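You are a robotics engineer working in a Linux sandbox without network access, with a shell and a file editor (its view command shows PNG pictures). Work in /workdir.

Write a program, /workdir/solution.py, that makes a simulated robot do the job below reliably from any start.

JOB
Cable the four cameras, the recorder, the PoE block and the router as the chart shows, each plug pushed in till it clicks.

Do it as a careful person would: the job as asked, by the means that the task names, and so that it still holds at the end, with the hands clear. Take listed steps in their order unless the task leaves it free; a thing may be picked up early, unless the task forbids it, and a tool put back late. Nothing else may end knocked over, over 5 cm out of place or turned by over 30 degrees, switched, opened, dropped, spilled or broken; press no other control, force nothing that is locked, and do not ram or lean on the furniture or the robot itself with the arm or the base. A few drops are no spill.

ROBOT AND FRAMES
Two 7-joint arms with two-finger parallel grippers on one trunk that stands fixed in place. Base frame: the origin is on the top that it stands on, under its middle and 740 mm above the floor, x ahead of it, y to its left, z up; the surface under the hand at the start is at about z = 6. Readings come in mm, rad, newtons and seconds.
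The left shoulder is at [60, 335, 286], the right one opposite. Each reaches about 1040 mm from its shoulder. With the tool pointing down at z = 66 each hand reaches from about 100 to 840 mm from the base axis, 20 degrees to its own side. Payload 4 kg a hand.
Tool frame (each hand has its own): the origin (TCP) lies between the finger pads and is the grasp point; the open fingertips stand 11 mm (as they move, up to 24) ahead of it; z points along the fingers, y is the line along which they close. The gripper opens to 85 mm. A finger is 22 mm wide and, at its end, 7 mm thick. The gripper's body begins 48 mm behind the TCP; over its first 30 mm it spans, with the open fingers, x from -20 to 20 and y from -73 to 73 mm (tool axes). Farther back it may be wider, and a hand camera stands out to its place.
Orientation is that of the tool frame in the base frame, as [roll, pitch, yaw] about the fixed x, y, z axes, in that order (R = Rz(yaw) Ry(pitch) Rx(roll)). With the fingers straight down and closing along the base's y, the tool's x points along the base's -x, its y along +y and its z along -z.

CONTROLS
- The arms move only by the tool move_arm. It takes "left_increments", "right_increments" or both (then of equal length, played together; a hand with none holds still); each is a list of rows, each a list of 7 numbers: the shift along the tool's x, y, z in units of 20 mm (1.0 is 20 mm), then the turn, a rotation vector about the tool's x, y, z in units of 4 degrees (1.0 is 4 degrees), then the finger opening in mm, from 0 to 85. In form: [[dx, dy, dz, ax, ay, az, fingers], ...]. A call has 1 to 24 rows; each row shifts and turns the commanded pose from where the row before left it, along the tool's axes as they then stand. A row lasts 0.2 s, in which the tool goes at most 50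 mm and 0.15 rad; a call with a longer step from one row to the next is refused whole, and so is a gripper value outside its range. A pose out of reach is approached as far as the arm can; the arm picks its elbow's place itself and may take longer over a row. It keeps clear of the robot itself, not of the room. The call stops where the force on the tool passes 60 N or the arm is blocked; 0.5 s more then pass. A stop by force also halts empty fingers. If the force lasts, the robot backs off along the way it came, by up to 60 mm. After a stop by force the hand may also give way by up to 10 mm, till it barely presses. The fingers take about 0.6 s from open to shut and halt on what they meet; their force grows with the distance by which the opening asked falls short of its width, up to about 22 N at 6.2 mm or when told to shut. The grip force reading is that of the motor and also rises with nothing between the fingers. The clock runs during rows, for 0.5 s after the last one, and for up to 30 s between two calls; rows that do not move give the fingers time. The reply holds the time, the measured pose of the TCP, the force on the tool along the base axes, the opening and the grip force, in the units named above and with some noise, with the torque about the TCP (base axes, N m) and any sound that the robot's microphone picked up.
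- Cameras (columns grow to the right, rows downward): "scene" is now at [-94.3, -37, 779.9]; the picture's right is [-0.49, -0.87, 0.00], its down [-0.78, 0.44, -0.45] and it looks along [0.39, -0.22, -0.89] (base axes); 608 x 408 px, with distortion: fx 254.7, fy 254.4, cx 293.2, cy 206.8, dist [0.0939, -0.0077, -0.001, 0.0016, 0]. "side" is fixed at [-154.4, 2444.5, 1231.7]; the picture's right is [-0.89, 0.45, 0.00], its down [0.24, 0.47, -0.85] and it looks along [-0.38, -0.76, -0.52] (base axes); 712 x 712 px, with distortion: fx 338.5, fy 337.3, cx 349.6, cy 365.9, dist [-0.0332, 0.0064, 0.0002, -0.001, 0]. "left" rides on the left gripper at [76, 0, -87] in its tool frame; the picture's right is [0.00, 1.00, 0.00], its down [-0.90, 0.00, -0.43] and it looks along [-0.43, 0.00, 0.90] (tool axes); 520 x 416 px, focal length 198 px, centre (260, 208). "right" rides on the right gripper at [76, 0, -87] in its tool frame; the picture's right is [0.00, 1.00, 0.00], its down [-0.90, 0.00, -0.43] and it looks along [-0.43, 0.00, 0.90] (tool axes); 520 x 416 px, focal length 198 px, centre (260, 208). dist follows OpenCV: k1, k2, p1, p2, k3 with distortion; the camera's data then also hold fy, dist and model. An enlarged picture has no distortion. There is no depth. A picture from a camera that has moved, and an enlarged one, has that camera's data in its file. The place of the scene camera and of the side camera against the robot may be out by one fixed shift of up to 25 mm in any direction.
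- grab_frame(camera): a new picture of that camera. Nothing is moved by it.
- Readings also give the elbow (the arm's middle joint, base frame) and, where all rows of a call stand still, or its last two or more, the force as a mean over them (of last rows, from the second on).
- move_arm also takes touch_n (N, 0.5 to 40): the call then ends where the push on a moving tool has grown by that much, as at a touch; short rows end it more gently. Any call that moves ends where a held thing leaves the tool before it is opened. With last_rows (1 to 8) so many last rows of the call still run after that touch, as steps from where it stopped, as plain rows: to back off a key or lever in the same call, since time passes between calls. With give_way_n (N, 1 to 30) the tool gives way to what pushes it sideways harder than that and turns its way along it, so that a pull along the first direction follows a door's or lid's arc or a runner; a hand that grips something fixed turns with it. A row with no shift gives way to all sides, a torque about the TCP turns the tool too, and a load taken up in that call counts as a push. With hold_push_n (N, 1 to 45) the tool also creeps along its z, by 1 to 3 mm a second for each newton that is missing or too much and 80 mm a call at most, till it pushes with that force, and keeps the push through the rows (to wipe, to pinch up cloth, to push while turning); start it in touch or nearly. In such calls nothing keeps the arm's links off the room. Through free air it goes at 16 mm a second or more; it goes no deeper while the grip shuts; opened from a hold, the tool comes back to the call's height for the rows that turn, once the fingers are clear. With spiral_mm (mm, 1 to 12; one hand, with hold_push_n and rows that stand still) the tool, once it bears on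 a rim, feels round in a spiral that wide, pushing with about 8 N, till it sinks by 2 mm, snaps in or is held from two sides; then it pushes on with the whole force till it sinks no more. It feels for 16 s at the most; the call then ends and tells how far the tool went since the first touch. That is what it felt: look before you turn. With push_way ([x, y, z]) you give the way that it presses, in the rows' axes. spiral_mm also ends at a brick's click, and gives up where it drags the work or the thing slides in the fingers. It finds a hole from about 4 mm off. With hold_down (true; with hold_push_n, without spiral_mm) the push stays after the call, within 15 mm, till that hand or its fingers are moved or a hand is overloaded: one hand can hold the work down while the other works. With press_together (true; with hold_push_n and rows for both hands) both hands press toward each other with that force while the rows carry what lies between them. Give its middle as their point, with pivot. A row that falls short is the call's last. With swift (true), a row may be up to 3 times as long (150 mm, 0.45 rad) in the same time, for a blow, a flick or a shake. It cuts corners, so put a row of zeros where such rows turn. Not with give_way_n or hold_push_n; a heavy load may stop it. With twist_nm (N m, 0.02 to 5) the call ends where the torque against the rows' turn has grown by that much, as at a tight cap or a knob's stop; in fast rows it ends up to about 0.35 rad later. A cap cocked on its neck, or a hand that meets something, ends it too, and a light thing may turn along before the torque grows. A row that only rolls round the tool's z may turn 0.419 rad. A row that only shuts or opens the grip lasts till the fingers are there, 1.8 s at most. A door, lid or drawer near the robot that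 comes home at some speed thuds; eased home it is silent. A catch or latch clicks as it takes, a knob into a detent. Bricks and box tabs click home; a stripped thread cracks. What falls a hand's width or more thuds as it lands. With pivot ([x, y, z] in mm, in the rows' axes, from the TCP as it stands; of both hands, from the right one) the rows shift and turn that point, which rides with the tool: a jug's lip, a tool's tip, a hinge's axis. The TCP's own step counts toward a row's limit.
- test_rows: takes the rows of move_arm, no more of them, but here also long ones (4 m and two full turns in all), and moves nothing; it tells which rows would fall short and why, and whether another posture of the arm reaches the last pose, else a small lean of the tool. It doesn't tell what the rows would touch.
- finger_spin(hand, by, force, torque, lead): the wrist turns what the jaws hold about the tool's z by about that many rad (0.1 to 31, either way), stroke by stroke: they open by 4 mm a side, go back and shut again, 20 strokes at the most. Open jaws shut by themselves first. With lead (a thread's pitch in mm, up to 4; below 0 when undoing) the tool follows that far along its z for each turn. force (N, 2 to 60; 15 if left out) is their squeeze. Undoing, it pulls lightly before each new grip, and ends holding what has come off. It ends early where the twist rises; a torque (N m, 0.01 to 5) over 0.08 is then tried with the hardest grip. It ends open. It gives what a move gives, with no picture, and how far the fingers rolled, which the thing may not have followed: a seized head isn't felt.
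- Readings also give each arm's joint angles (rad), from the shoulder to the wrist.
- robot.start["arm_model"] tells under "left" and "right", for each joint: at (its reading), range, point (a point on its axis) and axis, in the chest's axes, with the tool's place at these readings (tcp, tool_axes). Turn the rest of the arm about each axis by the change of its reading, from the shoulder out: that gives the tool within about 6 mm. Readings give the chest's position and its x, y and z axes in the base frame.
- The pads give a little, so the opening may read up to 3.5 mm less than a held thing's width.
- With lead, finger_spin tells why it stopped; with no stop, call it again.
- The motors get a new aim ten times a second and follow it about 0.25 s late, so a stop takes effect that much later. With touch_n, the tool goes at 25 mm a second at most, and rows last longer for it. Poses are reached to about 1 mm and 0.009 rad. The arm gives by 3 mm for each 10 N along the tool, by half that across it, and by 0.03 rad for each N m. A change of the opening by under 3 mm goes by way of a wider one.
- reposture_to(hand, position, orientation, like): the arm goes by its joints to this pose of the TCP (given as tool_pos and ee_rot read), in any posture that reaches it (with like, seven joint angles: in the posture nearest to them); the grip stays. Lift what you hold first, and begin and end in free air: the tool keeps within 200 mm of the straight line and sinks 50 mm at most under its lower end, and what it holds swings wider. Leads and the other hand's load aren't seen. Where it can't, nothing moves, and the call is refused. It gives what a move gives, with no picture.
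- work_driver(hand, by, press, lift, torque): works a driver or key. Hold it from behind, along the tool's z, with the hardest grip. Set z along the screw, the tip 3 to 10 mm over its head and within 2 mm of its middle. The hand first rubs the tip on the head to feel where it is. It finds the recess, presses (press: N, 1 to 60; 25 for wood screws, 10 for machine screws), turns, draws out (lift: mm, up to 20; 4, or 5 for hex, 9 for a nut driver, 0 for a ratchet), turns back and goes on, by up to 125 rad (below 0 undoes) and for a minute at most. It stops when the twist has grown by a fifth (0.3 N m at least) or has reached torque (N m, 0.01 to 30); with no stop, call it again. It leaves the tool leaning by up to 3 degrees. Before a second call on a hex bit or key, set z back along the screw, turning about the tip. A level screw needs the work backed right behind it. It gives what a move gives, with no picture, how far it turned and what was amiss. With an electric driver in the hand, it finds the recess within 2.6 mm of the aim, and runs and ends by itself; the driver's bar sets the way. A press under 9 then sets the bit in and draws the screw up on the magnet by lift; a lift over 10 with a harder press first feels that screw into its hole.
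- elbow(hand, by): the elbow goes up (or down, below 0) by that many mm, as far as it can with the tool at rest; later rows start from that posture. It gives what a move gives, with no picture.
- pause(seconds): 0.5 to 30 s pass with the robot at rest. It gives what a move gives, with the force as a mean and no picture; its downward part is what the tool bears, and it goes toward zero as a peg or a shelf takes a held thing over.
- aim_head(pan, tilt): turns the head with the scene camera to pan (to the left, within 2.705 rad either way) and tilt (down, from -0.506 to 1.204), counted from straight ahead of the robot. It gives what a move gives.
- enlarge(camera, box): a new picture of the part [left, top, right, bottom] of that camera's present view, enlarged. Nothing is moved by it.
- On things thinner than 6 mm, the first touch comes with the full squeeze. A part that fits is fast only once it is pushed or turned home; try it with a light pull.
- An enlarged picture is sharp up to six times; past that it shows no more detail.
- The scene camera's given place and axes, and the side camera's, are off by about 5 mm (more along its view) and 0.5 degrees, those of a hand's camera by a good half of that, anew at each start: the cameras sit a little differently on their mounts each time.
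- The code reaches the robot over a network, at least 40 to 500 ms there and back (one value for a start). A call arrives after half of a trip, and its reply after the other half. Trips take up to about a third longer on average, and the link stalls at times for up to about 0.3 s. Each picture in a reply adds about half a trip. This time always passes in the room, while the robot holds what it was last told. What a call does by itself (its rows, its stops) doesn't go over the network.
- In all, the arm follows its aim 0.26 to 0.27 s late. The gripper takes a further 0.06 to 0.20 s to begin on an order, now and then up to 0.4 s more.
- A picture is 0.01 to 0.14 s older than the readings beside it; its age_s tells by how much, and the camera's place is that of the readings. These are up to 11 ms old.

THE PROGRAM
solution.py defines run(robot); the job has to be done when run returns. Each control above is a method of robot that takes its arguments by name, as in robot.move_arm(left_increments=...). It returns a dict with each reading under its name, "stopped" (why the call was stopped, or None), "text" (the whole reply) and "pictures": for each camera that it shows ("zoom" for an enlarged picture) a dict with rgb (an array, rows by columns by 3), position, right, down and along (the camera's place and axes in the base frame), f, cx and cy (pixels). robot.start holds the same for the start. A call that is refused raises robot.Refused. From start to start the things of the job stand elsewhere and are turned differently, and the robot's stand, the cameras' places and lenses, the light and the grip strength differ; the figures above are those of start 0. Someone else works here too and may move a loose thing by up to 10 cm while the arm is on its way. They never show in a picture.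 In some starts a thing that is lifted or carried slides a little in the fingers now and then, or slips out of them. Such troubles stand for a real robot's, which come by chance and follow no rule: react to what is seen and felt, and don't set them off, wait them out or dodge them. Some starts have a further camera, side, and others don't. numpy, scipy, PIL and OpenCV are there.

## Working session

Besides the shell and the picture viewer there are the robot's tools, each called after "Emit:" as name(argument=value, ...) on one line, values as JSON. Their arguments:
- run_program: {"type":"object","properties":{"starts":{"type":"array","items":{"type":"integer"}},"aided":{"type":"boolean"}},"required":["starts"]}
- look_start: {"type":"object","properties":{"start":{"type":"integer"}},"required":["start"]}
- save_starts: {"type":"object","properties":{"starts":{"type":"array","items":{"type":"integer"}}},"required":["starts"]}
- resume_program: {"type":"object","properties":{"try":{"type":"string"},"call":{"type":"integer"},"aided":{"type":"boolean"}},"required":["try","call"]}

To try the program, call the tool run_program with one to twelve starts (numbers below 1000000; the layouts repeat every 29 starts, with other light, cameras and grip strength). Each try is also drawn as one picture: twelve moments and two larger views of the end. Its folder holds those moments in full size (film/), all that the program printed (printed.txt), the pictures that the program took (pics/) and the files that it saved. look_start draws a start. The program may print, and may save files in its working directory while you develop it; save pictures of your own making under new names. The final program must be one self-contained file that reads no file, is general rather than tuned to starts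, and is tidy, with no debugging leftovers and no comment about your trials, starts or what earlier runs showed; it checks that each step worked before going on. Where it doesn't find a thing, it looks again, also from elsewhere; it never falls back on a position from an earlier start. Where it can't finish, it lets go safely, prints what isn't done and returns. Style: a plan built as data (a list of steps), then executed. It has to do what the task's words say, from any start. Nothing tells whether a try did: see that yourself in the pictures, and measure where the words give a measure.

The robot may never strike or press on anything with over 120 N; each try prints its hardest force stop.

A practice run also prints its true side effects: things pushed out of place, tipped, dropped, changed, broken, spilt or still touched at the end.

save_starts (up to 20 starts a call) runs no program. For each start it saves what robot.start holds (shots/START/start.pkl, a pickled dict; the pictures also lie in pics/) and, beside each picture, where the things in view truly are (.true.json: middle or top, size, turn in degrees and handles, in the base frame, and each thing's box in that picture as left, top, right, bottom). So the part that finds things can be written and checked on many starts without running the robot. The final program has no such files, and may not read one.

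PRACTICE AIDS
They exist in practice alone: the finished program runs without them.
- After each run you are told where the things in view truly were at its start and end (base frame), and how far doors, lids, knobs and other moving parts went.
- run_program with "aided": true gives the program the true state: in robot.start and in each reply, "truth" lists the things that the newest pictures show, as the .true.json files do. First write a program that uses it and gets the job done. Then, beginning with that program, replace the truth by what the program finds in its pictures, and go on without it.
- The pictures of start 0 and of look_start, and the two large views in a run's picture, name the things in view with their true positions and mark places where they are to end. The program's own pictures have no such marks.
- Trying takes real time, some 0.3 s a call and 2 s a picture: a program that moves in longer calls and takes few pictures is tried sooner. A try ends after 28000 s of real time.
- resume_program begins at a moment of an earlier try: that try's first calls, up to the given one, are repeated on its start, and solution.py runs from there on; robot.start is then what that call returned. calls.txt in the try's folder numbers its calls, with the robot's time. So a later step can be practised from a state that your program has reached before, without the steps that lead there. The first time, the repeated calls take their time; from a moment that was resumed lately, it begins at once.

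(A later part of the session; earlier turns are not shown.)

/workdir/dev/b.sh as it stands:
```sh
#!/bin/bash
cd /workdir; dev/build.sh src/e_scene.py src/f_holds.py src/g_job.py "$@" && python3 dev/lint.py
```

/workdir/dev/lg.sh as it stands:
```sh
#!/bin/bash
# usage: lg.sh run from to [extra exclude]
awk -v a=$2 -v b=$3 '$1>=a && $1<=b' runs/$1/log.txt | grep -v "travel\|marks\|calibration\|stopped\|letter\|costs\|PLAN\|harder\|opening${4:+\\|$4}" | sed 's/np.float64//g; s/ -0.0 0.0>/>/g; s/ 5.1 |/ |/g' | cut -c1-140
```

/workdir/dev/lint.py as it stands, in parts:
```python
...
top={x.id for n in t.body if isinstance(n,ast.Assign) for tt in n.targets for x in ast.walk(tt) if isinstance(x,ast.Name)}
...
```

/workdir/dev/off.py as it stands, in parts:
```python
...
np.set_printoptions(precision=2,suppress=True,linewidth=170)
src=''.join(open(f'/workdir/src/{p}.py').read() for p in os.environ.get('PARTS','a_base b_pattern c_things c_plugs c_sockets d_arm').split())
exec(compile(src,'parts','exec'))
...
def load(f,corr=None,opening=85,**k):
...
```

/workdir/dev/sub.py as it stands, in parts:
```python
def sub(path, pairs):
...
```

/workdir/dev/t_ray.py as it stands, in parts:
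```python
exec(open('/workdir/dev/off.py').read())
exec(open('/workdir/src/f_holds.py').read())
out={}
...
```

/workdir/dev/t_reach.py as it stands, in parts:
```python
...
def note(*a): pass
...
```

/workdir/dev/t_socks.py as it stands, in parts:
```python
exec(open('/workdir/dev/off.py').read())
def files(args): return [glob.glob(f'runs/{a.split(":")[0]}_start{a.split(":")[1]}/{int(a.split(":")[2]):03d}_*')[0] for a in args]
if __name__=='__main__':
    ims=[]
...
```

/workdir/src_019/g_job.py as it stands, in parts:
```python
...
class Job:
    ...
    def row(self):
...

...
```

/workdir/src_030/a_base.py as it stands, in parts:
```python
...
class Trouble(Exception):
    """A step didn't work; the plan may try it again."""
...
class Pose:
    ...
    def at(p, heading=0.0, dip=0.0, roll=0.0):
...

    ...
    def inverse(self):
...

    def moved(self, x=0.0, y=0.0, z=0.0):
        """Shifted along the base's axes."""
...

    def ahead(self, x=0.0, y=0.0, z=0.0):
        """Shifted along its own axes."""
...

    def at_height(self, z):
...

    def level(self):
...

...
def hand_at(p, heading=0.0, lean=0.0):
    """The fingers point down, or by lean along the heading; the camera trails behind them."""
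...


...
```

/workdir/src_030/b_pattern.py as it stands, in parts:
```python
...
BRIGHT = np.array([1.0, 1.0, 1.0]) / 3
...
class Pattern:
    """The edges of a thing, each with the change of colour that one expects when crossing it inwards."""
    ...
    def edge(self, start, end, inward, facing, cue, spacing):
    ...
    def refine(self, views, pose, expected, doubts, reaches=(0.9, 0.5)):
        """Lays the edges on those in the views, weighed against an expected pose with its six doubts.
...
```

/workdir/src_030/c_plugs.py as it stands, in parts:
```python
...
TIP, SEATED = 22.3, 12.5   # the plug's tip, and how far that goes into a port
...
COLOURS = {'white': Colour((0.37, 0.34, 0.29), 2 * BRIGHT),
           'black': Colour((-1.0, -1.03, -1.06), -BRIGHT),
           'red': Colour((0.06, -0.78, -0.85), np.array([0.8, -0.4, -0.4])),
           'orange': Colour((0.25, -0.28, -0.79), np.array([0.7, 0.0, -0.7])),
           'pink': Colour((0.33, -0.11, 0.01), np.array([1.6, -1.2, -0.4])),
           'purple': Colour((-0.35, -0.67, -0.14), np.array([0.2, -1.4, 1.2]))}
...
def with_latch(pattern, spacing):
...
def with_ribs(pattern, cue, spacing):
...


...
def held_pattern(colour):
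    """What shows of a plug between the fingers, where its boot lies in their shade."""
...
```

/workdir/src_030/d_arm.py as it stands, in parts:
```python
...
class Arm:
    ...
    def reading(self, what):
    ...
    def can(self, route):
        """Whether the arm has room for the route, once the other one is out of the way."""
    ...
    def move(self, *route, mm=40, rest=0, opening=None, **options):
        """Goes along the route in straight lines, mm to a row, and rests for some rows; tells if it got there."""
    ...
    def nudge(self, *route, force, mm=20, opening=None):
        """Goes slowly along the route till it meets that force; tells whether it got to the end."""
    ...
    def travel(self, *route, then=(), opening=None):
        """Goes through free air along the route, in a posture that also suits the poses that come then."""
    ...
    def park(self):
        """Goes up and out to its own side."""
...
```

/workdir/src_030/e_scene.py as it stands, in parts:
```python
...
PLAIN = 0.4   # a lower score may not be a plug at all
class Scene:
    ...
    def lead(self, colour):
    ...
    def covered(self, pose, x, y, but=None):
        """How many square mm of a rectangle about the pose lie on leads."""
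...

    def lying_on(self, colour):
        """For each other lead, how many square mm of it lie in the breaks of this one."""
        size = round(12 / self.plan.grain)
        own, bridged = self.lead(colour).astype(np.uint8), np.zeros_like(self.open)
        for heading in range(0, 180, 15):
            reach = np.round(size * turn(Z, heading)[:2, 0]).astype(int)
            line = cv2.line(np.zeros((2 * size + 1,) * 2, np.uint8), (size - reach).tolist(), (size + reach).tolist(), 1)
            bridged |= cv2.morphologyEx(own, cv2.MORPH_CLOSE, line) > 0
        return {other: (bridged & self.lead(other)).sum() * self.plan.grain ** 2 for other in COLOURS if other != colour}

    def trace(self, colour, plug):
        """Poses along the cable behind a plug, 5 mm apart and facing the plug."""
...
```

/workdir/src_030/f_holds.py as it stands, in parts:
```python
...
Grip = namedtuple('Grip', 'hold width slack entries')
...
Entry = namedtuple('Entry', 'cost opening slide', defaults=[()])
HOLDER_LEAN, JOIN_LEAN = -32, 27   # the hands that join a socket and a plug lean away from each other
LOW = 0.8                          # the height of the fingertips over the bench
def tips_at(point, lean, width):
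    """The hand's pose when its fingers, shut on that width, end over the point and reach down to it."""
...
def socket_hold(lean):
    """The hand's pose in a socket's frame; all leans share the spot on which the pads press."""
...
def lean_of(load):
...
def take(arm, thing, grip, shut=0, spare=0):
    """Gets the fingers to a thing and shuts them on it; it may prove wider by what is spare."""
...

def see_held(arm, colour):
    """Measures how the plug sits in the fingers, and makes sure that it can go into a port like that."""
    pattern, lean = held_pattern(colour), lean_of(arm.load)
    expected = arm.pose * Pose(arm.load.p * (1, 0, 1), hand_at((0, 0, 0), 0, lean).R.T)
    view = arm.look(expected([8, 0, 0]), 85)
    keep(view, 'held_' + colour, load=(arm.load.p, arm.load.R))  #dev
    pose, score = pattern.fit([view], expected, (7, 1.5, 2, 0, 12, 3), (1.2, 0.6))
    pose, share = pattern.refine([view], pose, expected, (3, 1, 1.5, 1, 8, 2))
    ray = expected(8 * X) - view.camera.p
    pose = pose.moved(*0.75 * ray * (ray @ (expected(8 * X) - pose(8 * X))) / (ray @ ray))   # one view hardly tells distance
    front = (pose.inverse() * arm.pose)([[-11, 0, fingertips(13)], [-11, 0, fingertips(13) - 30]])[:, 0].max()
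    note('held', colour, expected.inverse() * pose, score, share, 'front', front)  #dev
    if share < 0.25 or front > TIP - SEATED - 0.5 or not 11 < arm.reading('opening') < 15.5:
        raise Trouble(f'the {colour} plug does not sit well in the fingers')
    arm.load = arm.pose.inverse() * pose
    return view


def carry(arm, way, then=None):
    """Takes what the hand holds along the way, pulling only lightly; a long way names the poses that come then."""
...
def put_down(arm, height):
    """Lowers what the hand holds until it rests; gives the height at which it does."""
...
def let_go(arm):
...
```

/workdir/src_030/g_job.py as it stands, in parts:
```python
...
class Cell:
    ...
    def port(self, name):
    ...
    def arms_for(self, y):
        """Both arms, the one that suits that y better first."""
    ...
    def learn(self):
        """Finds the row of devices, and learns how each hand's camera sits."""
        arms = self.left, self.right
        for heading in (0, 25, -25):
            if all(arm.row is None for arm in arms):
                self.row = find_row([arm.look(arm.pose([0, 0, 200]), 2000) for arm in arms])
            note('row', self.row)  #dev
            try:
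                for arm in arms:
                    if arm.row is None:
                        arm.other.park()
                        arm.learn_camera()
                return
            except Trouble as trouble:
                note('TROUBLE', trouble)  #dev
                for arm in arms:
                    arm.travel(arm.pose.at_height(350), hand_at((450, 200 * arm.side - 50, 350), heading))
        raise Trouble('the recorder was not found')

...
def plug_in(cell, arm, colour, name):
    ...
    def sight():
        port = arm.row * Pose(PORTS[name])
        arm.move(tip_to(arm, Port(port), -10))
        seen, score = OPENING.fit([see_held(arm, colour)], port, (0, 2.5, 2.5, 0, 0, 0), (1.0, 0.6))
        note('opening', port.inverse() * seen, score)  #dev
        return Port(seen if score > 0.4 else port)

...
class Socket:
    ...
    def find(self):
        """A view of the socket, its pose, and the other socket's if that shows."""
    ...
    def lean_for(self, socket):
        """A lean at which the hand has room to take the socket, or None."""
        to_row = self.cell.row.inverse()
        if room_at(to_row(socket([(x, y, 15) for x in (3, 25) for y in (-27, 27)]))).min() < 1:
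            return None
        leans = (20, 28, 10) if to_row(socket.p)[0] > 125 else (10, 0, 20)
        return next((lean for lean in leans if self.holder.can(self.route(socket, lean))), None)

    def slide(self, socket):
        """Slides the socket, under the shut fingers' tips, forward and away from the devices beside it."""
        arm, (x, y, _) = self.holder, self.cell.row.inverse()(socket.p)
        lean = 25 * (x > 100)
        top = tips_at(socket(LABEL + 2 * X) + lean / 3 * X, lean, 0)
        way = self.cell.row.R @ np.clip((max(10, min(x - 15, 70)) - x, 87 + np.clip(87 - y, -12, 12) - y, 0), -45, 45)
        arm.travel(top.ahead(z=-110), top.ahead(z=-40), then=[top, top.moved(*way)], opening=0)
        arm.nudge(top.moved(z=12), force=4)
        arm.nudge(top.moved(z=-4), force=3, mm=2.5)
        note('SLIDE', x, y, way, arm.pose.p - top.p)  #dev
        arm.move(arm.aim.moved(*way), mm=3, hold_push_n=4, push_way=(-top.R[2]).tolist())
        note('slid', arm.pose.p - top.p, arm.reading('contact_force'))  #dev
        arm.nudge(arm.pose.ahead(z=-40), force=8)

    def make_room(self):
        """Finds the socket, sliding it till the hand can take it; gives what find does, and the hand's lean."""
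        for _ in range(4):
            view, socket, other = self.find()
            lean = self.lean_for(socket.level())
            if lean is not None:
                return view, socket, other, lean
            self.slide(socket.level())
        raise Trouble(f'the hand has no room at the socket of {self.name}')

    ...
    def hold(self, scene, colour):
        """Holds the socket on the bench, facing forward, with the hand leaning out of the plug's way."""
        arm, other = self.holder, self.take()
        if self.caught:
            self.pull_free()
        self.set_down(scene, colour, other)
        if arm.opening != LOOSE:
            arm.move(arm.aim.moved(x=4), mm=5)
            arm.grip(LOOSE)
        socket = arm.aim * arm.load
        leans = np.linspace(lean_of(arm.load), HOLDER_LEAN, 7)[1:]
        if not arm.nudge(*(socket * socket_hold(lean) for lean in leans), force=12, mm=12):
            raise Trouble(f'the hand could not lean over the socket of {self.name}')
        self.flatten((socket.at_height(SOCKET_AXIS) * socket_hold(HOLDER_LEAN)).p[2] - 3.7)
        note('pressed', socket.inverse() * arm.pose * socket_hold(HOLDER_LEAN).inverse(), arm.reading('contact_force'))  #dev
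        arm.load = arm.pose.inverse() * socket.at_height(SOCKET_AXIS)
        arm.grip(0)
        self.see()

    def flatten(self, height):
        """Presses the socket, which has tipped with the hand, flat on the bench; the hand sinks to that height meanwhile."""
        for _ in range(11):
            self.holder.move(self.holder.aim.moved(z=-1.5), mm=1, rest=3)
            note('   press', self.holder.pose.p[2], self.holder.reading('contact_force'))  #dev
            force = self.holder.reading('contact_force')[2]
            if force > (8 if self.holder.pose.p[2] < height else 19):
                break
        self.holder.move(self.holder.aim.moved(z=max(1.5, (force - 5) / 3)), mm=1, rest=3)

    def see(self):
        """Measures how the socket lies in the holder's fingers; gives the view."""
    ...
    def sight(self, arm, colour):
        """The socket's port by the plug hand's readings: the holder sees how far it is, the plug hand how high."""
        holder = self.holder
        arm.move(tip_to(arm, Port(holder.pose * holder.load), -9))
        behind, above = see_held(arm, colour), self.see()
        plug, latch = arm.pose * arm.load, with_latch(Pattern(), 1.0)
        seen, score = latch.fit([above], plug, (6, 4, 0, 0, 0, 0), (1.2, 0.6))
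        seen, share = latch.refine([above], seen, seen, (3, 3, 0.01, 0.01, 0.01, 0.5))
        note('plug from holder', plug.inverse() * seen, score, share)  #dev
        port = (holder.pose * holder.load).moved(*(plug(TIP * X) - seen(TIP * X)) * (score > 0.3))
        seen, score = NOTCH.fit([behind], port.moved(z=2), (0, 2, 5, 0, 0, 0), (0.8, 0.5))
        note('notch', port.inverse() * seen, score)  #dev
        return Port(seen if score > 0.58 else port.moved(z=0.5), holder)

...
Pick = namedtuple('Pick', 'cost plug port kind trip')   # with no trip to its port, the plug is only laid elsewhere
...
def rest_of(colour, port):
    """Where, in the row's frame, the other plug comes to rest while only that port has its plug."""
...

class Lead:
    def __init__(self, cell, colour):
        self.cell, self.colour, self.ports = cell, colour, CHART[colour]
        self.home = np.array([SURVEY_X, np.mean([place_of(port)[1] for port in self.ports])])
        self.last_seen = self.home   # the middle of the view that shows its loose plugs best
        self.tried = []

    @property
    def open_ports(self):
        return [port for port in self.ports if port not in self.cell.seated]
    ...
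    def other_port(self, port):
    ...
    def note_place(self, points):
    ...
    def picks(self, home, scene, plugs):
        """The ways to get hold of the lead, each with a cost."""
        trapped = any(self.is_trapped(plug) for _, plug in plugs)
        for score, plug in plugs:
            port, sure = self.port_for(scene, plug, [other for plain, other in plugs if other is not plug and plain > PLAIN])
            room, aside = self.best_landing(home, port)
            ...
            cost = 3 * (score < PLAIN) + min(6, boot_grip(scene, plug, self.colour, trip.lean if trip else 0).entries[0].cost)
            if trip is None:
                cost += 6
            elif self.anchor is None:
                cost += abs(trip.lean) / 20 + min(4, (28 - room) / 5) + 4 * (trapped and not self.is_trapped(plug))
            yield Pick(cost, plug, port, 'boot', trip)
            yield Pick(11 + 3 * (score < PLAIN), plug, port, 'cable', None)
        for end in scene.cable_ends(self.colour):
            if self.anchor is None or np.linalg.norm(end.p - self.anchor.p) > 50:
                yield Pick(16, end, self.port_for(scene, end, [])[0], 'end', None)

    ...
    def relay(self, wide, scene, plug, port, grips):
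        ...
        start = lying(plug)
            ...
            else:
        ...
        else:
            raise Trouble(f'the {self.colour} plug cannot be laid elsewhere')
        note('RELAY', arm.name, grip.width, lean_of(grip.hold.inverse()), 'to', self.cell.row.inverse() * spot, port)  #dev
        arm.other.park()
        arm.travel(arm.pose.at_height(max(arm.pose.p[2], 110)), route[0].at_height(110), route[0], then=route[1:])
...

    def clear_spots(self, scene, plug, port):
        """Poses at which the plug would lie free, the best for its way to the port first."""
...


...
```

```bash
cd /workdir; dev/lg.sh 030_start23 318 470 | head -50; echo; dev/lg.sh 030_start2 250 335; echo;  dev/lg.sh 030_start17 255 380; grep -c SHORT runs/030*/log.txt
```

```text
 318.0 landed <11.4 93.1 5.8 | -0.2 0.3 0.2> [0.9, 0.0, 0.2]
 323.6 TROUBLE the hand could not lean over the socket of camera C
 333.0 #29 held_orange
 333.0 held orange <-0.3 0.0 -0.1 | 0.0 -1.3 0.0> 0.56 0.84 front 3.37
 335.2 #30 sockets
 335.2 socket <42.4 128.8 9.8 | -15.2 -5.3 -44.1> 0.79
 335.2 socket <93.9 94.9 7.9 | -10.5 -0.1 -11.3> 0.78
 342.1 SLIDE 43.64 136.51 [-15.12, -44.96, 0.0] [1.03, 1.77, 2.29]
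 346.0 slid [-14.57, -43.33, -0.01] [1.1, 1.4, 3.1]
 350.2 #31 sockets
 350.2 socket <45.4 131.5 8.7 | -18.5 -7.9 -40.0> 0.79
 350.2 socket <93.8 95.2 7.9 | -10.7 -0.1 -10.1> 0.78
 350.2    NO WAY BEYOND left
 353.2    NO WAY BEYOND left
 358.2 SLIDE 46.42 138.76 [-15.12, -44.96, 0.0] [-0.34, 0.37, 2.32]
 362.2 slid [-14.64, -44.13, 0.42] [1.2, -0.1, 3.8]
 366.5 #32 sockets
 366.5 socket <46.2 132.9 8.8 | -18.3 -7.8 -40.7> 0.78
 366.5 socket <94.1 96.6 7.9 | -11.0 -0.1 -9.7> 0.78
 366.5    NO WAY BEYOND left
 369.4    NO WAY BEYOND left
 374.5 SLIDE 47.27 140.24 [-15.12, -44.96, 0.0] [0.79, -0.25, 2.72]
 378.5 slid [-14.01, -45.15, -0.28] [2.5, -0.2, 3.3]
 382.8 #33 sockets
 382.8 socket <46.6 135.0 9.7 | -22.6 -2.5 -39.4> 0.8
 382.8 socket <94.2 96.4 7.9 | -11.5 -0.2 -10.5> 0.78
 382.8    NO WAY BEYOND left
 385.6    NO WAY BEYOND left
 390.3 SLIDE 49.0 141.7 [-15.12, -44.96, 0.0] [0.12, -1.35, 7.56]
 394.2 slid [-15.28, -45.35, -3.24] [0.4, 0.2, -0.3]
 396.5 TROUBLE the hand has no room at the socket of camera C
 400.2 #34 held_orange
 400.2 held orange <-0.1 0.0 0.1 | -0.1 -0.6 0.3> 0.54 0.69 front 3.52
 402.3 #35 sockets
 402.3 socket <62.3 151.5 8.9 | -35.7 -5.0 -35.9> 0.78
 402.3 socket <101.2 110.1 8.2 | -11.6 -1.6 21.5> 0.77
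 402.3    NO WAY BEYOND left
 405.1    NO WAY BEYOND left
 409.9 SLIDE 65.44 157.29 [-15.12, -44.96, 0.0] [-0.34, -0.58, 7.85]
 413.8 slid [-15.94, -44.98, -2.05] [1.1, 0.1, 0.3]
 417.8 #36 sockets
 417.8 socket <60.4 147.8 8.5 | -28.8 -8.0 -38.7> 0.76
 417.8 socket <100.0 102.0 7.8 | -15.0 -0.4 -9.7> 0.78
 417.8    NO WAY BEYOND left
 421.2    NO WAY BEYOND left
 425.9 SLIDE 62.59 154.57 [-15.12, -44.96, 0.0] [0.24, -0.46, 5.78]
 429.8 slid [-15.36, -45.36, -6.12] [0.1, 0.5, -0.2]
 433.9 #37 sockets
 433.9 socket <58.7 149.5 9.3 | -32.8 -2.5 -35.7> 0.79
 433.9 socket <99.5 103.0 7.8 | -15.6 -0.4 -8.9> 0.78

 252.2 take right 13.0 [1.19, -0.27, -0.74] [-0.1, 0.7, 0.1] 1.9
 254.0 #24 held_orange
 254.0 held orange <-0.7 -0.3 0.9 | -0.1 8.1 -0.1> 0.44 0.62 front 4.66
 260.7    steered right [1.42, 0.66, 0.23, 2.02, 1.29, 0.37, 0.98] [-0.02, -0.0, -0.03, -0.0, 0.01, 0.02, -0.01]
 273.6 #25 sockets
 273.6 socket <30.4 65.9 6.6 | -0.3 0.0 12.5> 0.79
 273.6 socket <103.0 85.5 6.4 | 6.3 -0.5 10.0> 0.78
 280.6 #26 socket
 280.6 socket near <30.3 63.7 6.2 | -0.9 1.0 0.3> 0.81 lean 10
 280.6 gripped as 0.29 <30.3 63.7 6.3 | -0.9>
 280.6 entry 0.0 28 0
 288.4 take left 21.4 [0.82, 1.44, 0.08] [0.3, -1.6, -0.6] 2.2
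 296.0 landed <12.6 86.6 6.7 | -0.2 -0.1 -0.1> [0.1, -0.5, 1.7]
 303.9    press 30.4 [-0.7, -0.1, 2.2]
 305.6    press 30.1 [-0.8, 0.0, 5.0]
 307.3    press 30.0 [-0.8, 0.5, 6.9]
 309.0    press 29.3 [-1.7, -1.8, 8.3]
 310.7    press 29.1 [-0.6, -0.4, 9.5]
 312.4    press 27.3 [-2.9, 0.5, 11.5]
 314.3 pressed <0.5 -0.2 -4.6 | -0.1 0.1 0.1> [-1.3, 0.2, 6.5]
 316.0 #27 holder
 316.0 socket held <-2.7 0.0 -0.0 | -0.7> 0.81 1.0 front 4.39
 325.3 TROUBLE a cable was caught on its way

 256.8 #23 behind_orange
 256.8 inspect orange <-57.5 67.9 4.4 | 22.7 4.2 -1.0> 0.7 0.57 0.59
 256.8 entry 0.0 28 0
 263.4 take right 13.5 [-0.66, 0.2, -0.14] [-0.2, 0.3, 0.1] 1.8
 265.2 #24 held_orange
 265.2 held orange <-1.0 -0.3 -0.2 | 0.1 8.1 -0.2> 0.46 0.54 front 3.1
 265.2    NO WAY BEYOND right
 265.2    DRIFT right [152.8, 360.04, -26.02, 211.71]
 265.2 TROUBLE the right arm has no room for its way
 276.5 ADVANCE orange ['camera C'] call 135
 278.8 #25 survey
 278.8 plugs orange [(0.68, <-57.8 67.6 5.0 | 23.1>)]
 278.8 pick 4.0 camera C <-57.8 67.6 5.0 | 23.1> boot ('right', 27)
 283.4 #26 above_orange
 286.4 #27 behind_orange
 286.4 inspect orange <-57.5 68.4 4.7 | 23.2 4.0 0.5> 0.7 0.52 0.6
 286.4 entry 0.0 28 0
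 293.3 take right 13.3 [0.4, -0.02, -0.14] [-0.6, 0.6, 1.1] 2.1
 295.0 #28 held_orange
 295.0 held orange <-0.5 0.2 -0.0 | -0.0 3.7 -0.2> 0.44 0.54 front 4.0
 304.3    steered right [1.06, 0.44, -0.31, 2.22, 0.78, 0.54, 1.19] [-0.02, 0.0, -0.02, -0.0, 0.01, 0.01, -0.01]
 310.9 #29 sockets
 310.9 socket <99.4 91.1 8.7 | 0.7 -0.1 9.3> 0.78
 310.9 socket <145.8 87.8 8.6 | 11.8 -0.1 3.6> 0.77
 313.9    steered left [0.07, 0.59, -0.73, 1.61, 0.43, 1.11, 2.23] [-0.01, 0.0, -0.01, 0.0, 0.01, 0.0, -0.0]
 316.3    steered left [0.44, 0.49, -0.14, 1.62, 0.07, 1.04, 2.54] [0.01, 0.0, 0.02, -0.01, -0.01, 0.01, 0.02]
 322.3 #30 socket
 322.3 socket near <145.3 87.6 9.4 | 10.4 0.8 0.4> 0.8 lean 20
 322.3 gripped as 0.36 <145.3 87.6 8.6 | 10.4>
 322.3 entry 0.0 28 0
 329.4 take left 21.3 [0.32, 0.51, 0.26] [0.1, 0.2, 0.3] 1.8
 331.5    HEARD thud
 335.1 #31 raised
 343.2 PULLED True True
 343.2 #32 parted
 347.5 landed <9.8 69.7 8.0 | 0.2 -0.1 -0.0> [0.1, -0.4, -0.3]
 357.8    press 30.3 [-0.1, 0.3, 0.0]
 359.5    press 28.4 [0.5, 0.1, -0.4]
 361.1    press 26.9 [0.4, -0.5, 0.2]
 362.8    press 26.5 [-1.0, -0.2, 3.0]
 364.4    press 26.4 [-2.5, 0.2, 5.7]
 366.1    press 26.4 [-2.0, 0.7, 7.3]
 367.8    press 26.4 [-2.6, 1.6, 11.8]
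 369.6 pressed <-0.2 -0.8 -4.7 | -0.1 -0.1 -0.0> [-2.2, 0.2, 7.7]
 376.0 #33 holder
 376.0 socket held <-7.3 2.0 0.0 | -1.8> 0.01 0.0 front 8.38
 376.0 TROUBLE the socket of camera C does not sit well in the fingers
runs/030_start13/log.txt:1
runs/030_start14/log.txt:2
runs/030_start17/log.txt:0
runs/030_start19/log.txt:0
runs/030_start2/log.txt:0
runs/030_start21/log.txt:0
runs/030_start23/log.txt:8
runs/030_start27/log.txt:0
runs/030_start4/log.txt:0
runs/030_start5/log.txt:0
runs/030_start7/log.txt:0
runs/030_start9/log.txt:1
```

```bash
cd /workdir; awk '$1>=314 && $1<=345' runs/030_start2/log.txt | cut -c1-200; sed -n 1,200p dev/t_lock.py | head -60; python3 - <<'E'
import pickle,numpy as np
np.set_printoptions(precision=1,suppress=True,linewidth=200)
def tr(r):
    f=open(f'runs/{r}/trace.pkl','rb'); out=[]
    while True:
        try: out.append(pickle.load(f))
        except EOFError: return out
for r,a,b in (('030_start2',315,327),('030_start23',316,326)):
  for n,c,ar,rep in tr(r):
    if a<rep['time']<b:
        h='right' if 'right_increments' in ar else 'left'
        print(n,c,h,len(ar.get(h+'_increments',[])),{k:v for k,v in ar.items() if 'incr' not in k},round(rep['time'],1),rep[h+'_tool_pos'],rep[h+'_ee_rot'],rep[h+'_contact_force'],str(rep['stopped'])[:260])
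E
```

```text
 314.3 pressed <0.5 -0.2 -4.6 | -0.1 0.1 0.1> [-1.3, 0.2, 6.5]
 316.0 #27 holder
 316.0 socket held <-2.7 0.0 -0.0 | -0.7 -0.0 0.0> 0.81 1.0 front 4.39
 325.3    stopped right force on changed by as much as was asked; commanded pose now lies on row's line, as far along as got <368.1 139.4 33.3 | 179.2 35.4 179.7> [-0.2, -1.2, 2.9]
 325.3 TROUBLE a cable was caught on its way
 336.2    stopped left force on changed by as much as was asked; commanded pose now lies on row's line, as far along as got <451.7 138.9 27.6 | 179.7 -32.1 180.0> [0.0, -0.9, 0.4]
 344.0 #28 held_orange
 344.0 held orange <-0.3 0.0 0.1 | 0.4 -0.8 -0.1> 0.57 0.62 front 5.07
 344.0    travel left <509.8 142.9 192.3 | 180.0 -0.0 180.0> cost 0.41
exec(open('/workdir/dev/t_reach.py').read().split("if __name__")[0])
def traces(run):
    out=[]; f=open(f'/workdir/runs/{run}/trace.pkl','rb')
    while True:
        try: out.append(pickle.load(f))
        except EOFError: return out
def at(run,t):
    k=int(run.split('start')[1])%29; j=mk(k); c=j.cell
    r=[x for x in traces(run) if x[3]['time']<=t+.06][-1][3]
    for h in('left','right'): c.robot.put(h,np.array(r[h+'_joint angles']))
    c.reply=dict(c.robot.r)
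    for a in(c.left,c.right): a.aim=a.pose
    return j,c
def why(arm,route):
    co=arm.course(route); q=arm.joints; print('cost',co.cost(q),'best',co.costs[0].min())
    P,E=arm.chain.postures(co.stations); rooms=arm.rooms(P,E,co.stations,arm.other.body()).reshape(-1,*co.postures.shape[:2])
    now=co.nearest(0,q)
    for i,s in enumerate(co.stations):
        now=co.nearest(i,q); print(i,s,now,rooms[:,i,now].round(),co.postures[i,now].round(2),'aim',co.aims[i,now],round(co.costs[i,now])); q=co.postures[i,co.aims[i,now]]
def loud():
    globals()['note']=lambda *a: print(*[np.round(x,2) if isinstance(x,(np.ndarray,float)) else x for x in a])
129 move_arm left 4 {} 316.0 [451.1, 139.3, 27.3] [-3.142, -0.56, 3.137] [-0.6, 0.7, 5.7] None
131 move_arm right 11 {'touch_n': 9} 325.3 [368.1, 139.4, 33.3] [3.137, 0.618, 3.128] [-0.2, -1.2, 2.9] stopped in row 11 (right hand): the force on the tool changed by as much as was asked; the commanded pose now lies on the row's line, as far along as the tool got
129 move_arm left 6 {'touch_n': 2.5} 318.0 [436.5, 246.0, 31.0] [3.138, 0.344, 3.135] [0.9, 0.0, 0.2] None
130 move_arm left 1 {'touch_n': 6} 318.9 [436.7, 246.0, 31.1] [3.138, 0.345, 3.135] [0.9, -0.5, 0.4] None
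131 move_arm left 1 {} 319.8 [436.7, 246.0, 31.1] [3.138, 0.345, 3.135] [1.7, -0.2, 0.8] None
132 move_arm left 1 {} 320.7 [440.0, 245.7, 31.2] [3.138, 0.344, 3.134] [0.3, -0.1, 0.6] None
133 move_arm left 4 {} 322.1 [440.7, 245.9, 30.9] [3.14, 0.345, 3.136] [1.2, -0.4, 1.1] None
134 move_arm left 18 {'touch_n': 12} 323.6 [438.5, 246.0, 29.2] [3.134, 0.265, 3.14] [1.5, -0.4, 0.3] stopped in row 2 (left hand): the force on the tool changed by as much as was asked; the commanded pose now lies on the row's line, as far along as the tool got
135 move_arm left 1 {'touch_n': 5} 324.5 [438.3, 245.5, 29.2] [3.133, 0.265, 3.138] [0.8, 0.3, 0.6] None
136 move_arm left 1 {'touch_n': 2.5} 325.5 [438.1, 245.5, 28.2] [3.133, 0.265, 3.14] [0.8, -1.6, 0.5] None
```

```bash
cd /workdir; cat > dev/t_held.py <<'E'
import os
os.environ['PARTS']='a_base b_pattern c_things c_plugs c_sockets d_arm'
exec(open('/workdir/dev/off.py').read())
exec(open('/workdir/src/f_holds.py').read())
import re
def pat2(colour,mode):
    p=held_pattern(colour); cue=COLOURS[colour].cue
    if mode>=1:
        p=with_ribs(with_latch(Pattern(), 1.0), cue, 2.5)
        for side in (1,-1):
            p.edge((3.3, side * 2.5, 4.8), (3.3, side * 5.0, 4.8), -X, Z, -BRIGHT + (cue if colour not in('white','black') else 0), 0.6)
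    return p
def fit(v,colour,mode,dipd=8):
    load=Pose(*v.d['load']); tool=v.tool; lean=lean_of(load); pattern=pat2(colour,mode)
    expected = tool * Pose(load.p * (1, 0, 1), hand_at((0, 0, 0), 0, lean).R.T)
    pose, score = pattern.fit([v], expected, (7, 1.5, 2, 0, 12, 3), (1.2, 0.6))
    pose, share = pattern.refine([v], pose, expected, (3, 1, 1.5, 1, dipd, 2))
    return expected,pose,score,share
if __name__=='__main__':
  for f in sorted(glob.glob('/workdir/runs/030_*/*_held_[or]*.pkl')):
    v=load(f); colour=f.split('held_')[1][:-4]; ld=Pose(*v.d['load'])
    if lean_of(ld)<15: continue
    s='%s %s z%3.0f lean %.0f'%(f.split('start')[1][:6].ljust(6),colour[0],v.tool.p[2],lean_of(ld))
    for mode in (0,1):
        e,p,sc,sh=fit(v,colour,mode); d=e.inverse()*p
        s+=' | %5.1f %4.1f L%5.1f  %.2f %.2f'%(d.p[0],d.p[2],lean_of(v.tool.inverse()*p),sc,sh)
    print(s)
E
python3 dev/t_held.py
```

```text
13/023 o z 53 lean 27 |  -2.1  0.7 L 31.4  0.47 0.55 |  -1.9  0.7 L 33.3  0.48 0.57
13/029 o z101 lean 31 |  -1.0  0.4 L 28.8  0.55 0.84 |  -1.1  0.4 L 28.9  0.56 0.80
13/033 o z 30 lean 29 |  -1.2  0.8 L 28.2  0.69 0.76 |  -0.8  1.0 L 29.4  0.70 0.79
13/056 r z 55 lean 27 |  -2.5 -0.0 L 30.7  0.48 0.57 |  -2.4  0.0 L 30.2  0.49 0.55
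13/061 r z 30 lean 31 |   0.4  0.4 L 26.0  0.69 0.84 |   0.5  0.4 L 26.0  0.71 0.85
14/024 o z 54 lean 27 |  -3.7 -0.0 L 28.5  0.39 0.36 |  -2.7  0.0 L 31.0  0.40 0.36
14/030 o z 32 lean 29 |  -1.6  0.7 L 28.9  0.69 0.88 |  -0.9  0.5 L 29.0  0.71 0.94
14/053 r z 53 lean 27 |  -3.0 -0.1 L 35.7  0.42 0.53 |  -3.2  0.0 L 36.9  0.43 0.55
14/057 r z 30 lean 36 |  -0.5  0.3 L 31.0  0.70 0.69 |  -0.1  0.3 L 31.3  0.72 0.72
14/059 r z 28 lean 31 |  -1.1  0.2 L 31.1  0.70 0.86 |  -0.9  0.2 L 31.2  0.71 0.88
17/024 o z 52 lean 27 |  -1.8  0.7 L 35.5  0.46 0.53 |  -2.0  0.7 L 35.7  0.47 0.54
17/028 o z 52 lean 27 |  -1.3  0.1 L 30.8  0.44 0.54 |  -1.5  0.2 L 31.0  0.45 0.56
17/034 o z101 lean 31 |  -1.5  0.2 L 31.8  0.49 0.60 |  -1.7  0.3 L 31.9  0.50 0.56
17/040 o z 30 lean 32 |  -0.9  0.6 L 29.7  0.71 0.70 |  -0.7  0.5 L 29.4  0.72 0.74
17/065 r z 55 lean 27 |  -1.7 -0.3 L 25.9  0.48 0.56 |  -1.3 -0.4 L 25.8  0.49 0.60
17/071 r z101 lean 26 |  -1.1  0.6 L 25.0  0.58 0.76 |  -0.9  0.5 L 25.1  0.59 0.80
17/075 r z 31 lean 25 |  -0.1  0.4 L 25.0  0.70 0.85 |   0.3  0.2 L 24.7  0.70 0.91
19/024 o z 53 lean 27 |  -1.8  1.6 L 37.1  0.39 0.45 |  -1.4  1.5 L 36.8  0.40 0.44
19/028 o z 53 lean 27 |  -2.9  2.6 L 41.7  0.37 0.23 |  -1.6  1.9 L 38.0  0.38 0.33
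19/050 r z 53 lean 27 |  -2.4  1.9 L 36.3  0.44 0.61 |  -2.6  2.0 L 36.6  0.46 0.59
19/054 r z 27 lean 36 |  -1.7  0.4 L 30.4  0.70 0.81 |  -1.6  0.4 L 30.5  0.72 0.86
2/024_ o z 50 lean 27 |  -2.1  2.0 L 35.0  0.44 0.64 |  -1.1  1.6 L 30.2  0.45 0.61
2/028_ o z103 lean 35 |  -1.7  0.7 L 32.6  0.57 0.65 |  -1.8  0.9 L 33.1  0.57 0.61
2/032_ o z 28 lean 34 |  -1.0  0.9 L 40.3  0.63 0.62 |  -1.0  0.9 L 40.3  0.63 0.61
2/056_ r z 55 lean 27 |  -2.0  2.3 L 29.5  0.45 0.53 |  -1.6  2.4 L 32.1  0.46 0.53
2/060_ r z 32 lean 29 |  -1.4  1.0 L 29.0  0.67 0.68 |  -1.4  1.0 L 29.3  0.69 0.75
2/062_ r z 30 lean 29 |  -3.3  0.1 L 36.1  0.65 0.70 |  -3.1  0.1 L 36.3  0.66 0.70
21/024 o z 55 lean 27 |  -3.5  0.9 L 26.1  0.42 0.51 |  -2.6  1.0 L 28.8  0.43 0.47
21/028 o z 31 lean 26 |   0.2  0.6 L 25.6  0.69 0.91 |   0.6  0.5 L 25.7  0.70 0.97
21/062 r z 55 lean 27 |  -4.0  0.8 L 26.2  0.45 0.50 |  -3.5  0.6 L 26.6  0.45 0.57
21/066 r z 31 lean 26 |  -0.2  0.3 L 26.2  0.68 0.90 |   0.0  0.1 L 25.8  0.69 0.99
23/024 o z 52 lean 27 |  -2.9  1.2 L 29.6  0.41 0.44 |  -1.5  0.8 L 29.7  0.43 0.47
23/029 o z101 lean 30 |  -1.3  0.3 L 28.3  0.56 0.84 |  -0.9  0.2 L 28.4  0.57 0.85
23/034 o z101 lean 28 |  -0.6  0.3 L 27.7  0.54 0.70 |  -0.5  0.3 L 27.8  0.55 0.74
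23/039 o z101 lean 28 |  -0.7  0.4 L 27.6  0.54 0.66 |  -0.3  0.2 L 27.9  0.55 0.69
23/044 o z101 lean 29 |  -0.2  0.6 L 28.6  0.53 0.64 |   0.1  0.3 L 28.2  0.54 0.72
23/052 o z 52 lean 27 |  -1.8  0.7 L 32.5  0.40 0.47 |  -1.2  0.4 L 32.6  0.42 0.51
23/057 o z102 lean 33 |  -0.9  0.4 L 30.9  0.56 0.71 |  -0.6  0.4 L 31.1  0.56 0.74
23/062 o z102 lean 31 |  -1.1  0.3 L 30.9  0.56 0.70 |  -0.9  0.2 L 30.9  0.57 0.71
23/067 o z102 lean 31 |  -1.1  0.4 L 30.9  0.56 0.68 |  -1.3  0.6 L 32.1  0.56 0.61
23/072 o z102 lean 31 |  -1.4  0.6 L 30.9  0.56 0.66 |  -1.6  0.8 L 35.0  0.57 0.64
23/086 r z 52 lean 27 |  -1.3  0.8 L 29.3  0.49 0.71 |  -1.0  0.7 L 29.3  0.50 0.79
23/090 r z 29 lean 29 |  -1.7  0.5 L 28.4  0.67 0.72 |  -1.2  0.4 L 28.6  0.69 0.79
27/024 o z 52 lean 27 |  -3.5  1.6 L 35.4  0.41 0.42 |  -1.0  0.5 L 29.5  0.42 0.49
27/028 o z 29 lean 35 |  -1.0  0.7 L 28.4  0.68 0.74 |  -0.3  0.6 L 28.5  0.70 0.86
27/054 r z 57 lean 27 |  -1.3 -0.1 L 25.1  0.49 0.75 |  -0.6 -0.3 L 25.2  0.50 0.81
27/058 r z 32 lean 25 |  -0.8 -0.1 L 26.7  0.67 0.94 |  -0.5 -0.2 L 26.8  0.68 0.96
4/023_ o z 52 lean 27 |  -0.7  0.4 L 31.3  0.41 0.44 |  -0.4  0.5 L 31.1  0.42 0.38
4/029_ o z 30 lean 31 |  -2.3  0.8 L 26.7  0.69 0.88 |  -1.9  0.7 L 26.8  0.71 0.89
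4/053_ r z 54 lean 27 |  -3.0  1.0 L 26.7  0.44 0.51 |  -2.6  0.9 L 26.7  0.45 0.50
4/057_ r z 30 lean 27 |  -1.7  0.8 L 26.1  0.68 0.86 |  -0.9  0.6 L 26.3  0.69 0.93
5/047_ o z 53 lean 27 |  -2.7  1.5 L 27.6  0.53 0.81 |  -1.8  1.2 L 27.8  0.55 0.86
5/052_ o z 29 lean 28 |  -1.5  1.0 L 27.3  0.68 0.86 |  -1.1  0.9 L 27.6  0.69 0.95
5/088_ r z 55 lean 27 |  -1.2  0.4 L 27.3  0.48 0.66 |  -1.3  0.4 L 27.2  0.49 0.64
5/092_ r z 32 lean 27 |  -1.0  0.6 L 26.5  0.69 0.90 |  -0.9  0.6 L 26.6  0.69 0.94
7/036_ o z 51 lean 27 |  -1.6  0.6 L 29.0  0.47 0.65 |  -1.5  0.6 L 29.1  0.47 0.64
7/040_ o z 30 lean 29 |  -2.0  1.2 L 29.2  0.70 0.89 |  -1.4  1.0 L 29.3  0.71 0.95
7/068_ r z 53 lean 27 |  -0.0  0.6 L 26.2  0.50 0.72 |   0.5  0.5 L 26.6  0.50 0.74
7/072_ r z 27 lean 26 |  -0.8  0.4 L 26.1  0.68 0.85 |  -0.3  0.3 L 26.3  0.69 0.91
9/035_ o z 53 lean 27 |  -2.5  0.1 L 28.7  0.49 0.59 |  -2.2  0.1 L 27.8  0.49 0.64
9/039_ o z 30 lean 28 |  -1.0  0.2 L 25.9  0.69 0.74 |  -0.2 -0.1 L 26.0  0.71 0.84
9/051_ r z 54 lean 27 |  -0.0  0.2 L 27.9  0.10 0.01 |  -0.0  0.2 L 27.9  0.10 0.01
9/055_ r z 63 lean 27 |  -0.4  0.3 L 23.8  0.55 0.70 |  -0.0  0.1 L 23.7  0.55 0.71
9/059_ r z 32 lean 24 |  -0.7  0.3 L 22.7  0.70 0.86 |  -0.6  0.2 L 22.7  0.71 0.88
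```

```bash
cd /workdir; cat > /tmp/e1.py <<'E'
exec(open('dev/sub.py').read())
sub('src/f_holds.py',[
('''def see_held(arm, colour):
    """Measures how the plug sits in the fingers, and makes sure that it can go into a port like that."""''',
'''def see_held(arm, colour, plain=0.7):
    """Makes sure that the plug is in the fingers; if that share of its edges shows, measures how it sits there."""'''),
('''    if share < 0.25 or front > TIP - SEATED - 0.5 or not 11 < arm.reading('opening') < 15.5:
        raise Trouble(f'the {colour} plug does not sit well in the fingers')
    arm.load = arm.pose.inverse() * pose
''','''    if score < 0.25 or not 11 < arm.reading('opening') < 15.5 or (share > plain and front > TIP - SEATED - 0.5):
        raise Trouble(f'the {colour} plug does not sit well in the fingers')
    if share > plain:
        arm.load = arm.pose.inverse() * pose
'''),
])
sub('src/e_scene.py',[
('''    def lying_on(self, colour):''','''    def cable_places(self, colour):
        """Poses all over what shows of a lead, each with x along its cable."""
        points = self.plan.points[self.lead(colour)]
        for point in points[::60]:
            near = points[np.linalg.norm(points - point, axis=1) < 14]
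            way = np.linalg.svd(near - near.mean(0), full_matrices=False)[2][0]
            yield Pose.at(near.mean(0), np.degrees(np.arctan2(way[1], way[0])))

    def lying_on(self, colour):'''),
])
sub('src/g_job.py',[
("OPENING.fit([see_held(arm, colour)]","OPENING.fit([see_held(arm, colour, 0.25)]"),
("behind, above = see_held(arm, colour), self.see()","behind, above = see_held(arm, colour, 0.25), self.see()"),
("leans = (20, 28, 10) if to_row(socket.p)[0] > 125 else (10, 0, 20)","leans = (20, 28, 10, 38) if to_row(socket.p)[0] > 125 else (10, 0, 20, 30, 40)"),
("        arm.move(arm.aim.moved(*way), mm=3, hold_push_n=4, push_way=(-top.R[2]).tolist())\n","        arm.nudge(arm.aim.moved(z=-1.2), arm.aim.moved(*way).moved(z=-1.2), force=9, mm=4)\n"),
('''        for _ in range(4):
            view, socket, other = self.find()
            lean = self.lean_for(socket.level())
            if lean is not None:
                return view, socket, other, lean
            self.slide(socket.level())
''','''        for slides_left in (2, 1, 0):
            view, socket, other = self.find()
            lean = self.lean_for(socket.level())
            if lean is not None:
                return view, socket, other, lean
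            if slides_left:
                self.slide(socket.level())
'''),
('''        socket = arm.aim * arm.load
        leans = np.linspace(lean_of(arm.load), HOLDER_LEAN, 7)[1:]
        if not arm.nudge(*(socket * socket_hold(lean) for lean in leans), force=12, mm=12):
            raise Trouble(f'the hand could not lean over the socket of {self.name}')
''','''        socket = arm.aim * arm.load
        self.lean_over(socket)
'''),
('''    def flatten(self, height):''','''    def lean_over(self, socket):
        """Swivels the hand about the socket, which lies loosely in its fingers."""
        for raised in (0, 1, 2):
            leans = np.linspace(lean_of(self.holder.aim.inverse() * socket), HOLDER_LEAN, 7)[1:]
            if self.holder.nudge(*(socket.moved(z=raised) * socket_hold(lean) for lean in leans), force=12, mm=12):
                return
        raise Trouble(f'the hand could not lean over the socket of {self.name}')

    def flatten(self, height):'''),
('''            yield Pick(11 + 3 * (score < PLAIN), plug, port, 'cable', None)
''','''            yield Pick(11 + 3 * (score < PLAIN), plug, port, 'cable', None)
            yield Pick(15, plug, port, 'tow', None)
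'''),
('''        if trip is None:
            raise Trouble(f'no hand reaches the {self.colour} plug')
''','''        if trip is None or kind == 'tow':
            return self.tow(wide, plug, port)
'''),
('''        else:
            raise Trouble(f'the {self.colour} plug cannot be laid elsewhere')
''','''        else:
            return self.tow(wide, plug, port)
'''),
('''    def clear_spots(self, scene, plug, port):''','''    def tow(self, scene, plug, port):
        """Draws the lead by its cable, so that a plug which cannot be got at comes out onto the open bench."""
        def awkwardness(place):
            return abs(np.linalg.norm(place.p - plug.p) - 70) / 25 + scene.covered(place, (-14, 15), (-22, 23), but=self.colour) / 10

        ends = [plug, *filter(None, [self.anchor])]
        places = [place for place in scene.cable_places(self.colour) if all(np.linalg.norm(place.p - end.p) > 45 for end in ends)]
        goal = self.cell.row * rest_of(self.colour, self.other_port(port)) if self.anchor else self.cell.port(port).ahead(-70)
        way = (goal.ahead(-45).p - plug.p) * (1, 1, 0)
        way *= np.clip(np.linalg.norm(way), 50, 120) / np.linalg.norm(way)
        grip = Grip(tips_at((0, 0, LOW - 5), 0, 5), 5, 4, [Entry(0, 24)])
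        for place, heading in itertools.product(sorted(places, key=awkwardness), (0, 180)):
            start = Pose.at(place.p, place.heading + heading)
            drawn = [start.moved(z=15), start.moved(*way).moved(z=15)]
            route = [pose * grip.hold for pose in (start.moved(z=45), start, *drawn)]
            arm = next((arm for arm in self.cell.arms_for(start.p[1]) if arm.can(route)), None)
            if arm:
                break
        else:
            raise Trouble(f'no hand reaches the {self.colour} lead')
        note('TOW', arm.name, self.cell.row.inverse() * start, way)  #dev
        self.take_along(arm, route)
        take(arm, start, grip)
        self.note_place([plug.p + way])
        carry(arm, drawn)
        put_down(arm, 5.5)
        let_go(arm)

    def clear_spots(self, scene, plug, port):'''),
('''        arm.other.park()
        arm.travel(arm.pose.at_height(max(arm.pose.p[2], 110)), route[0].at_height(110), route[0], then=route[1:])
''','''        come_over(arm, route)
'''),
("self.take_along(arm, route)","come_over(arm, route)"),
('''class Lead:
''','''def come_over(arm, route):
    """Brings a hand down to the beginning of a route."""
    arm.other.park()
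    arm.travel(arm.pose.at_height(max(arm.pose.p[2], 110)), route[0].at_height(110), route[0], then=route[1:])


class Lead:
'''),
])
E
python3 /tmp/e1.py; dev/b.sh; sed -n 1,60p dev/t_reach.py; cat dev/t_smoke.py
```

```text
undefined set()
unused defs set()
unknown self/arm attrs set()
unused globals set()
exec(open('/workdir/dev/fake.py').read())
for p in('f_holds','g_job'): exec(compile(open(f'/workdir/src/{p}.py').read(),p,'exec'))
def note(*a): pass
sys.path.insert(0,'/workdir/dev'); from lay import things
import time
rows=pickle.load(open('/workdir/dev/rows.pkl','rb'))
def mk(k):
    r=Fake(k); r.start.update(r.r); j=Job(r); j.cell.row=Pose.at((*ROWS[k],0)); return j
def plugs_of(k,c):
    T=things(k); pl=[T.get(f'{w} {c} patch plug') for w in('first','second')]
    if None in pl:
        t=T.get(f'{c} patch lead')
        if not t: return None
        P=np.array(t['corners'])[:,:2]; P=P[np.argsort(-P[:,0])]; f=P[:2]; b=P[2:4] if len(P)==4 else P[-2:]
        if len(P)==8: f=P[[0,2]]; b=P[[4,6]]
        d=f.mean(0)-b.mean(0); h=np.degrees(np.arctan2(d[1],d[0])); ps=[Pose.at((*p,5),h).ahead(45) for p in f]
    else: ps=[Pose.at((*p['centre'][:2],5),wrapped(2*(pl[0]['yaw']+90))/2) for p in pl]
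    return sorted(ps,key=lambda p:-p.p[1])
if __name__=='__main__':
  for k in map(int,sys.argv[1:]):
    j=mk(k); c=j.cell; out=[]; t=time.time()
    for col,lead in j.leads.items():
        ps=plugs_of(k,col)
        if not ps: continue
        s=col[:3]+':'
        for plug,port in zip(ps,lead.ports):
            if not lead.is_due(port): s+=' -'; continue
            tr=lead.trip_to(plug,port,c.port(port).ahead(-TIP-20).at_height(45))
            if tr: s+=f' {tr.arm.name[0]}{tr.lean}'
            else:
                tr=lead.trip(plug,[],c.arms_for(plug.p[1]),RELAY_LEANS); s+=f' ({tr.arm.name[0]}{tr.lean})' if tr else ' XX'
        out.append(s)
    print(k,ROWS[k],' | '.join(out),round(time.time()-t),flush=True)
exec(open('/workdir/dev/t_reach.py').read().split("if __name__")[0])
import traceback,collections
from multiprocessing import Pool
def keep(*a,**k): pass
def one(a):
    run,k=a; fs=sorted(glob.glob(f'/workdir/runs/{run}_start{k}/*.pkl')); j=mk(k); c=j.cell; out=[]; cnt=collections.Counter(); t0=time.time()
    c.robot.r.update({h+'_contact_force':np.zeros(3) for h in('left','right')})
    def scene_of(f):
        v=load(f); m=v.tool.p*(1,1,0)-(45,0,0); c.row=v.row
        return Scene(v,v.row,m[:2]-(190,250),m[:2]+(190,250),1.0)
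    sv=[f for f in fs if 'survey' in f]; it=iter(sv[:3]); c.survey=lambda spot: scene_of(next(it)); c.row=load(sv[0]).row
    notes=[]; globals()['note']=lambda *a: notes.append(a)
    j.make_plan(); out.append(str([n[1] for n in notes if n[0]=='PLAN'][0]))
    n=0
    for i,f in enumerate(fs):
        try:
            if 'above_' in f and 'survey' in fs[i-1] and n<7:
                n+=1; col=f.split('above_')[1][:-4]; lead=j.leads[col]; wide=scene_of(fs[i-1]); t=time.time()
                p=lead.choose(lead.picks(wide,wide,lead.loose_plugs(wide))); lead.tried=[]
                v=load(f); plug=Pose(*v.d['guess']); m=plug([-20,0,0]); sc=Scene(v,c.row,m[:2]-85,m[:2]+85,.5)
                g=boot_grip(sc,plug,col,0); cg=cable_grip(sc,plug,col,0); sp=lead.clear_spots(wide,plug,p.port)
                out.append(f'{col[:3]}:{p.kind}{p.cost:.0f}{"T" if p.trip else ""}[{" ".join("%.1f/%d"%(e.cost,e.opening) for e in g.entries)}]{time.time()-t:.0f}s')
            if 'sockets' in f and cnt['s']<4:
                cnt['s']+=1; v=load(f); ss=find_sockets(v,c.row)
                for nme,s in ss.items():
                    so=c.sockets[nme]; other=next((o for q,o in ss.items() if q!=nme),None); lean=so.lean_for(s)
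                    out.append(f'{nme[-1]}{lean}'+('' if lean is None else str([(round(float(e.cost),1),e.opening) for e in so.grip(s,other,lean,False).entries[:2]]).replace(' ','')))
        except Trouble as e: out.append(f'!{e}')
        except Exception: out.append(traceback.format_exc()[-700:]); break
    return k,' '.join(out),round(time.time()-t0)
for r in Pool(2).imap(one,[(sys.argv[1],int(k)) for k in sys.argv[2:]]): print(*r,flush=True)
```

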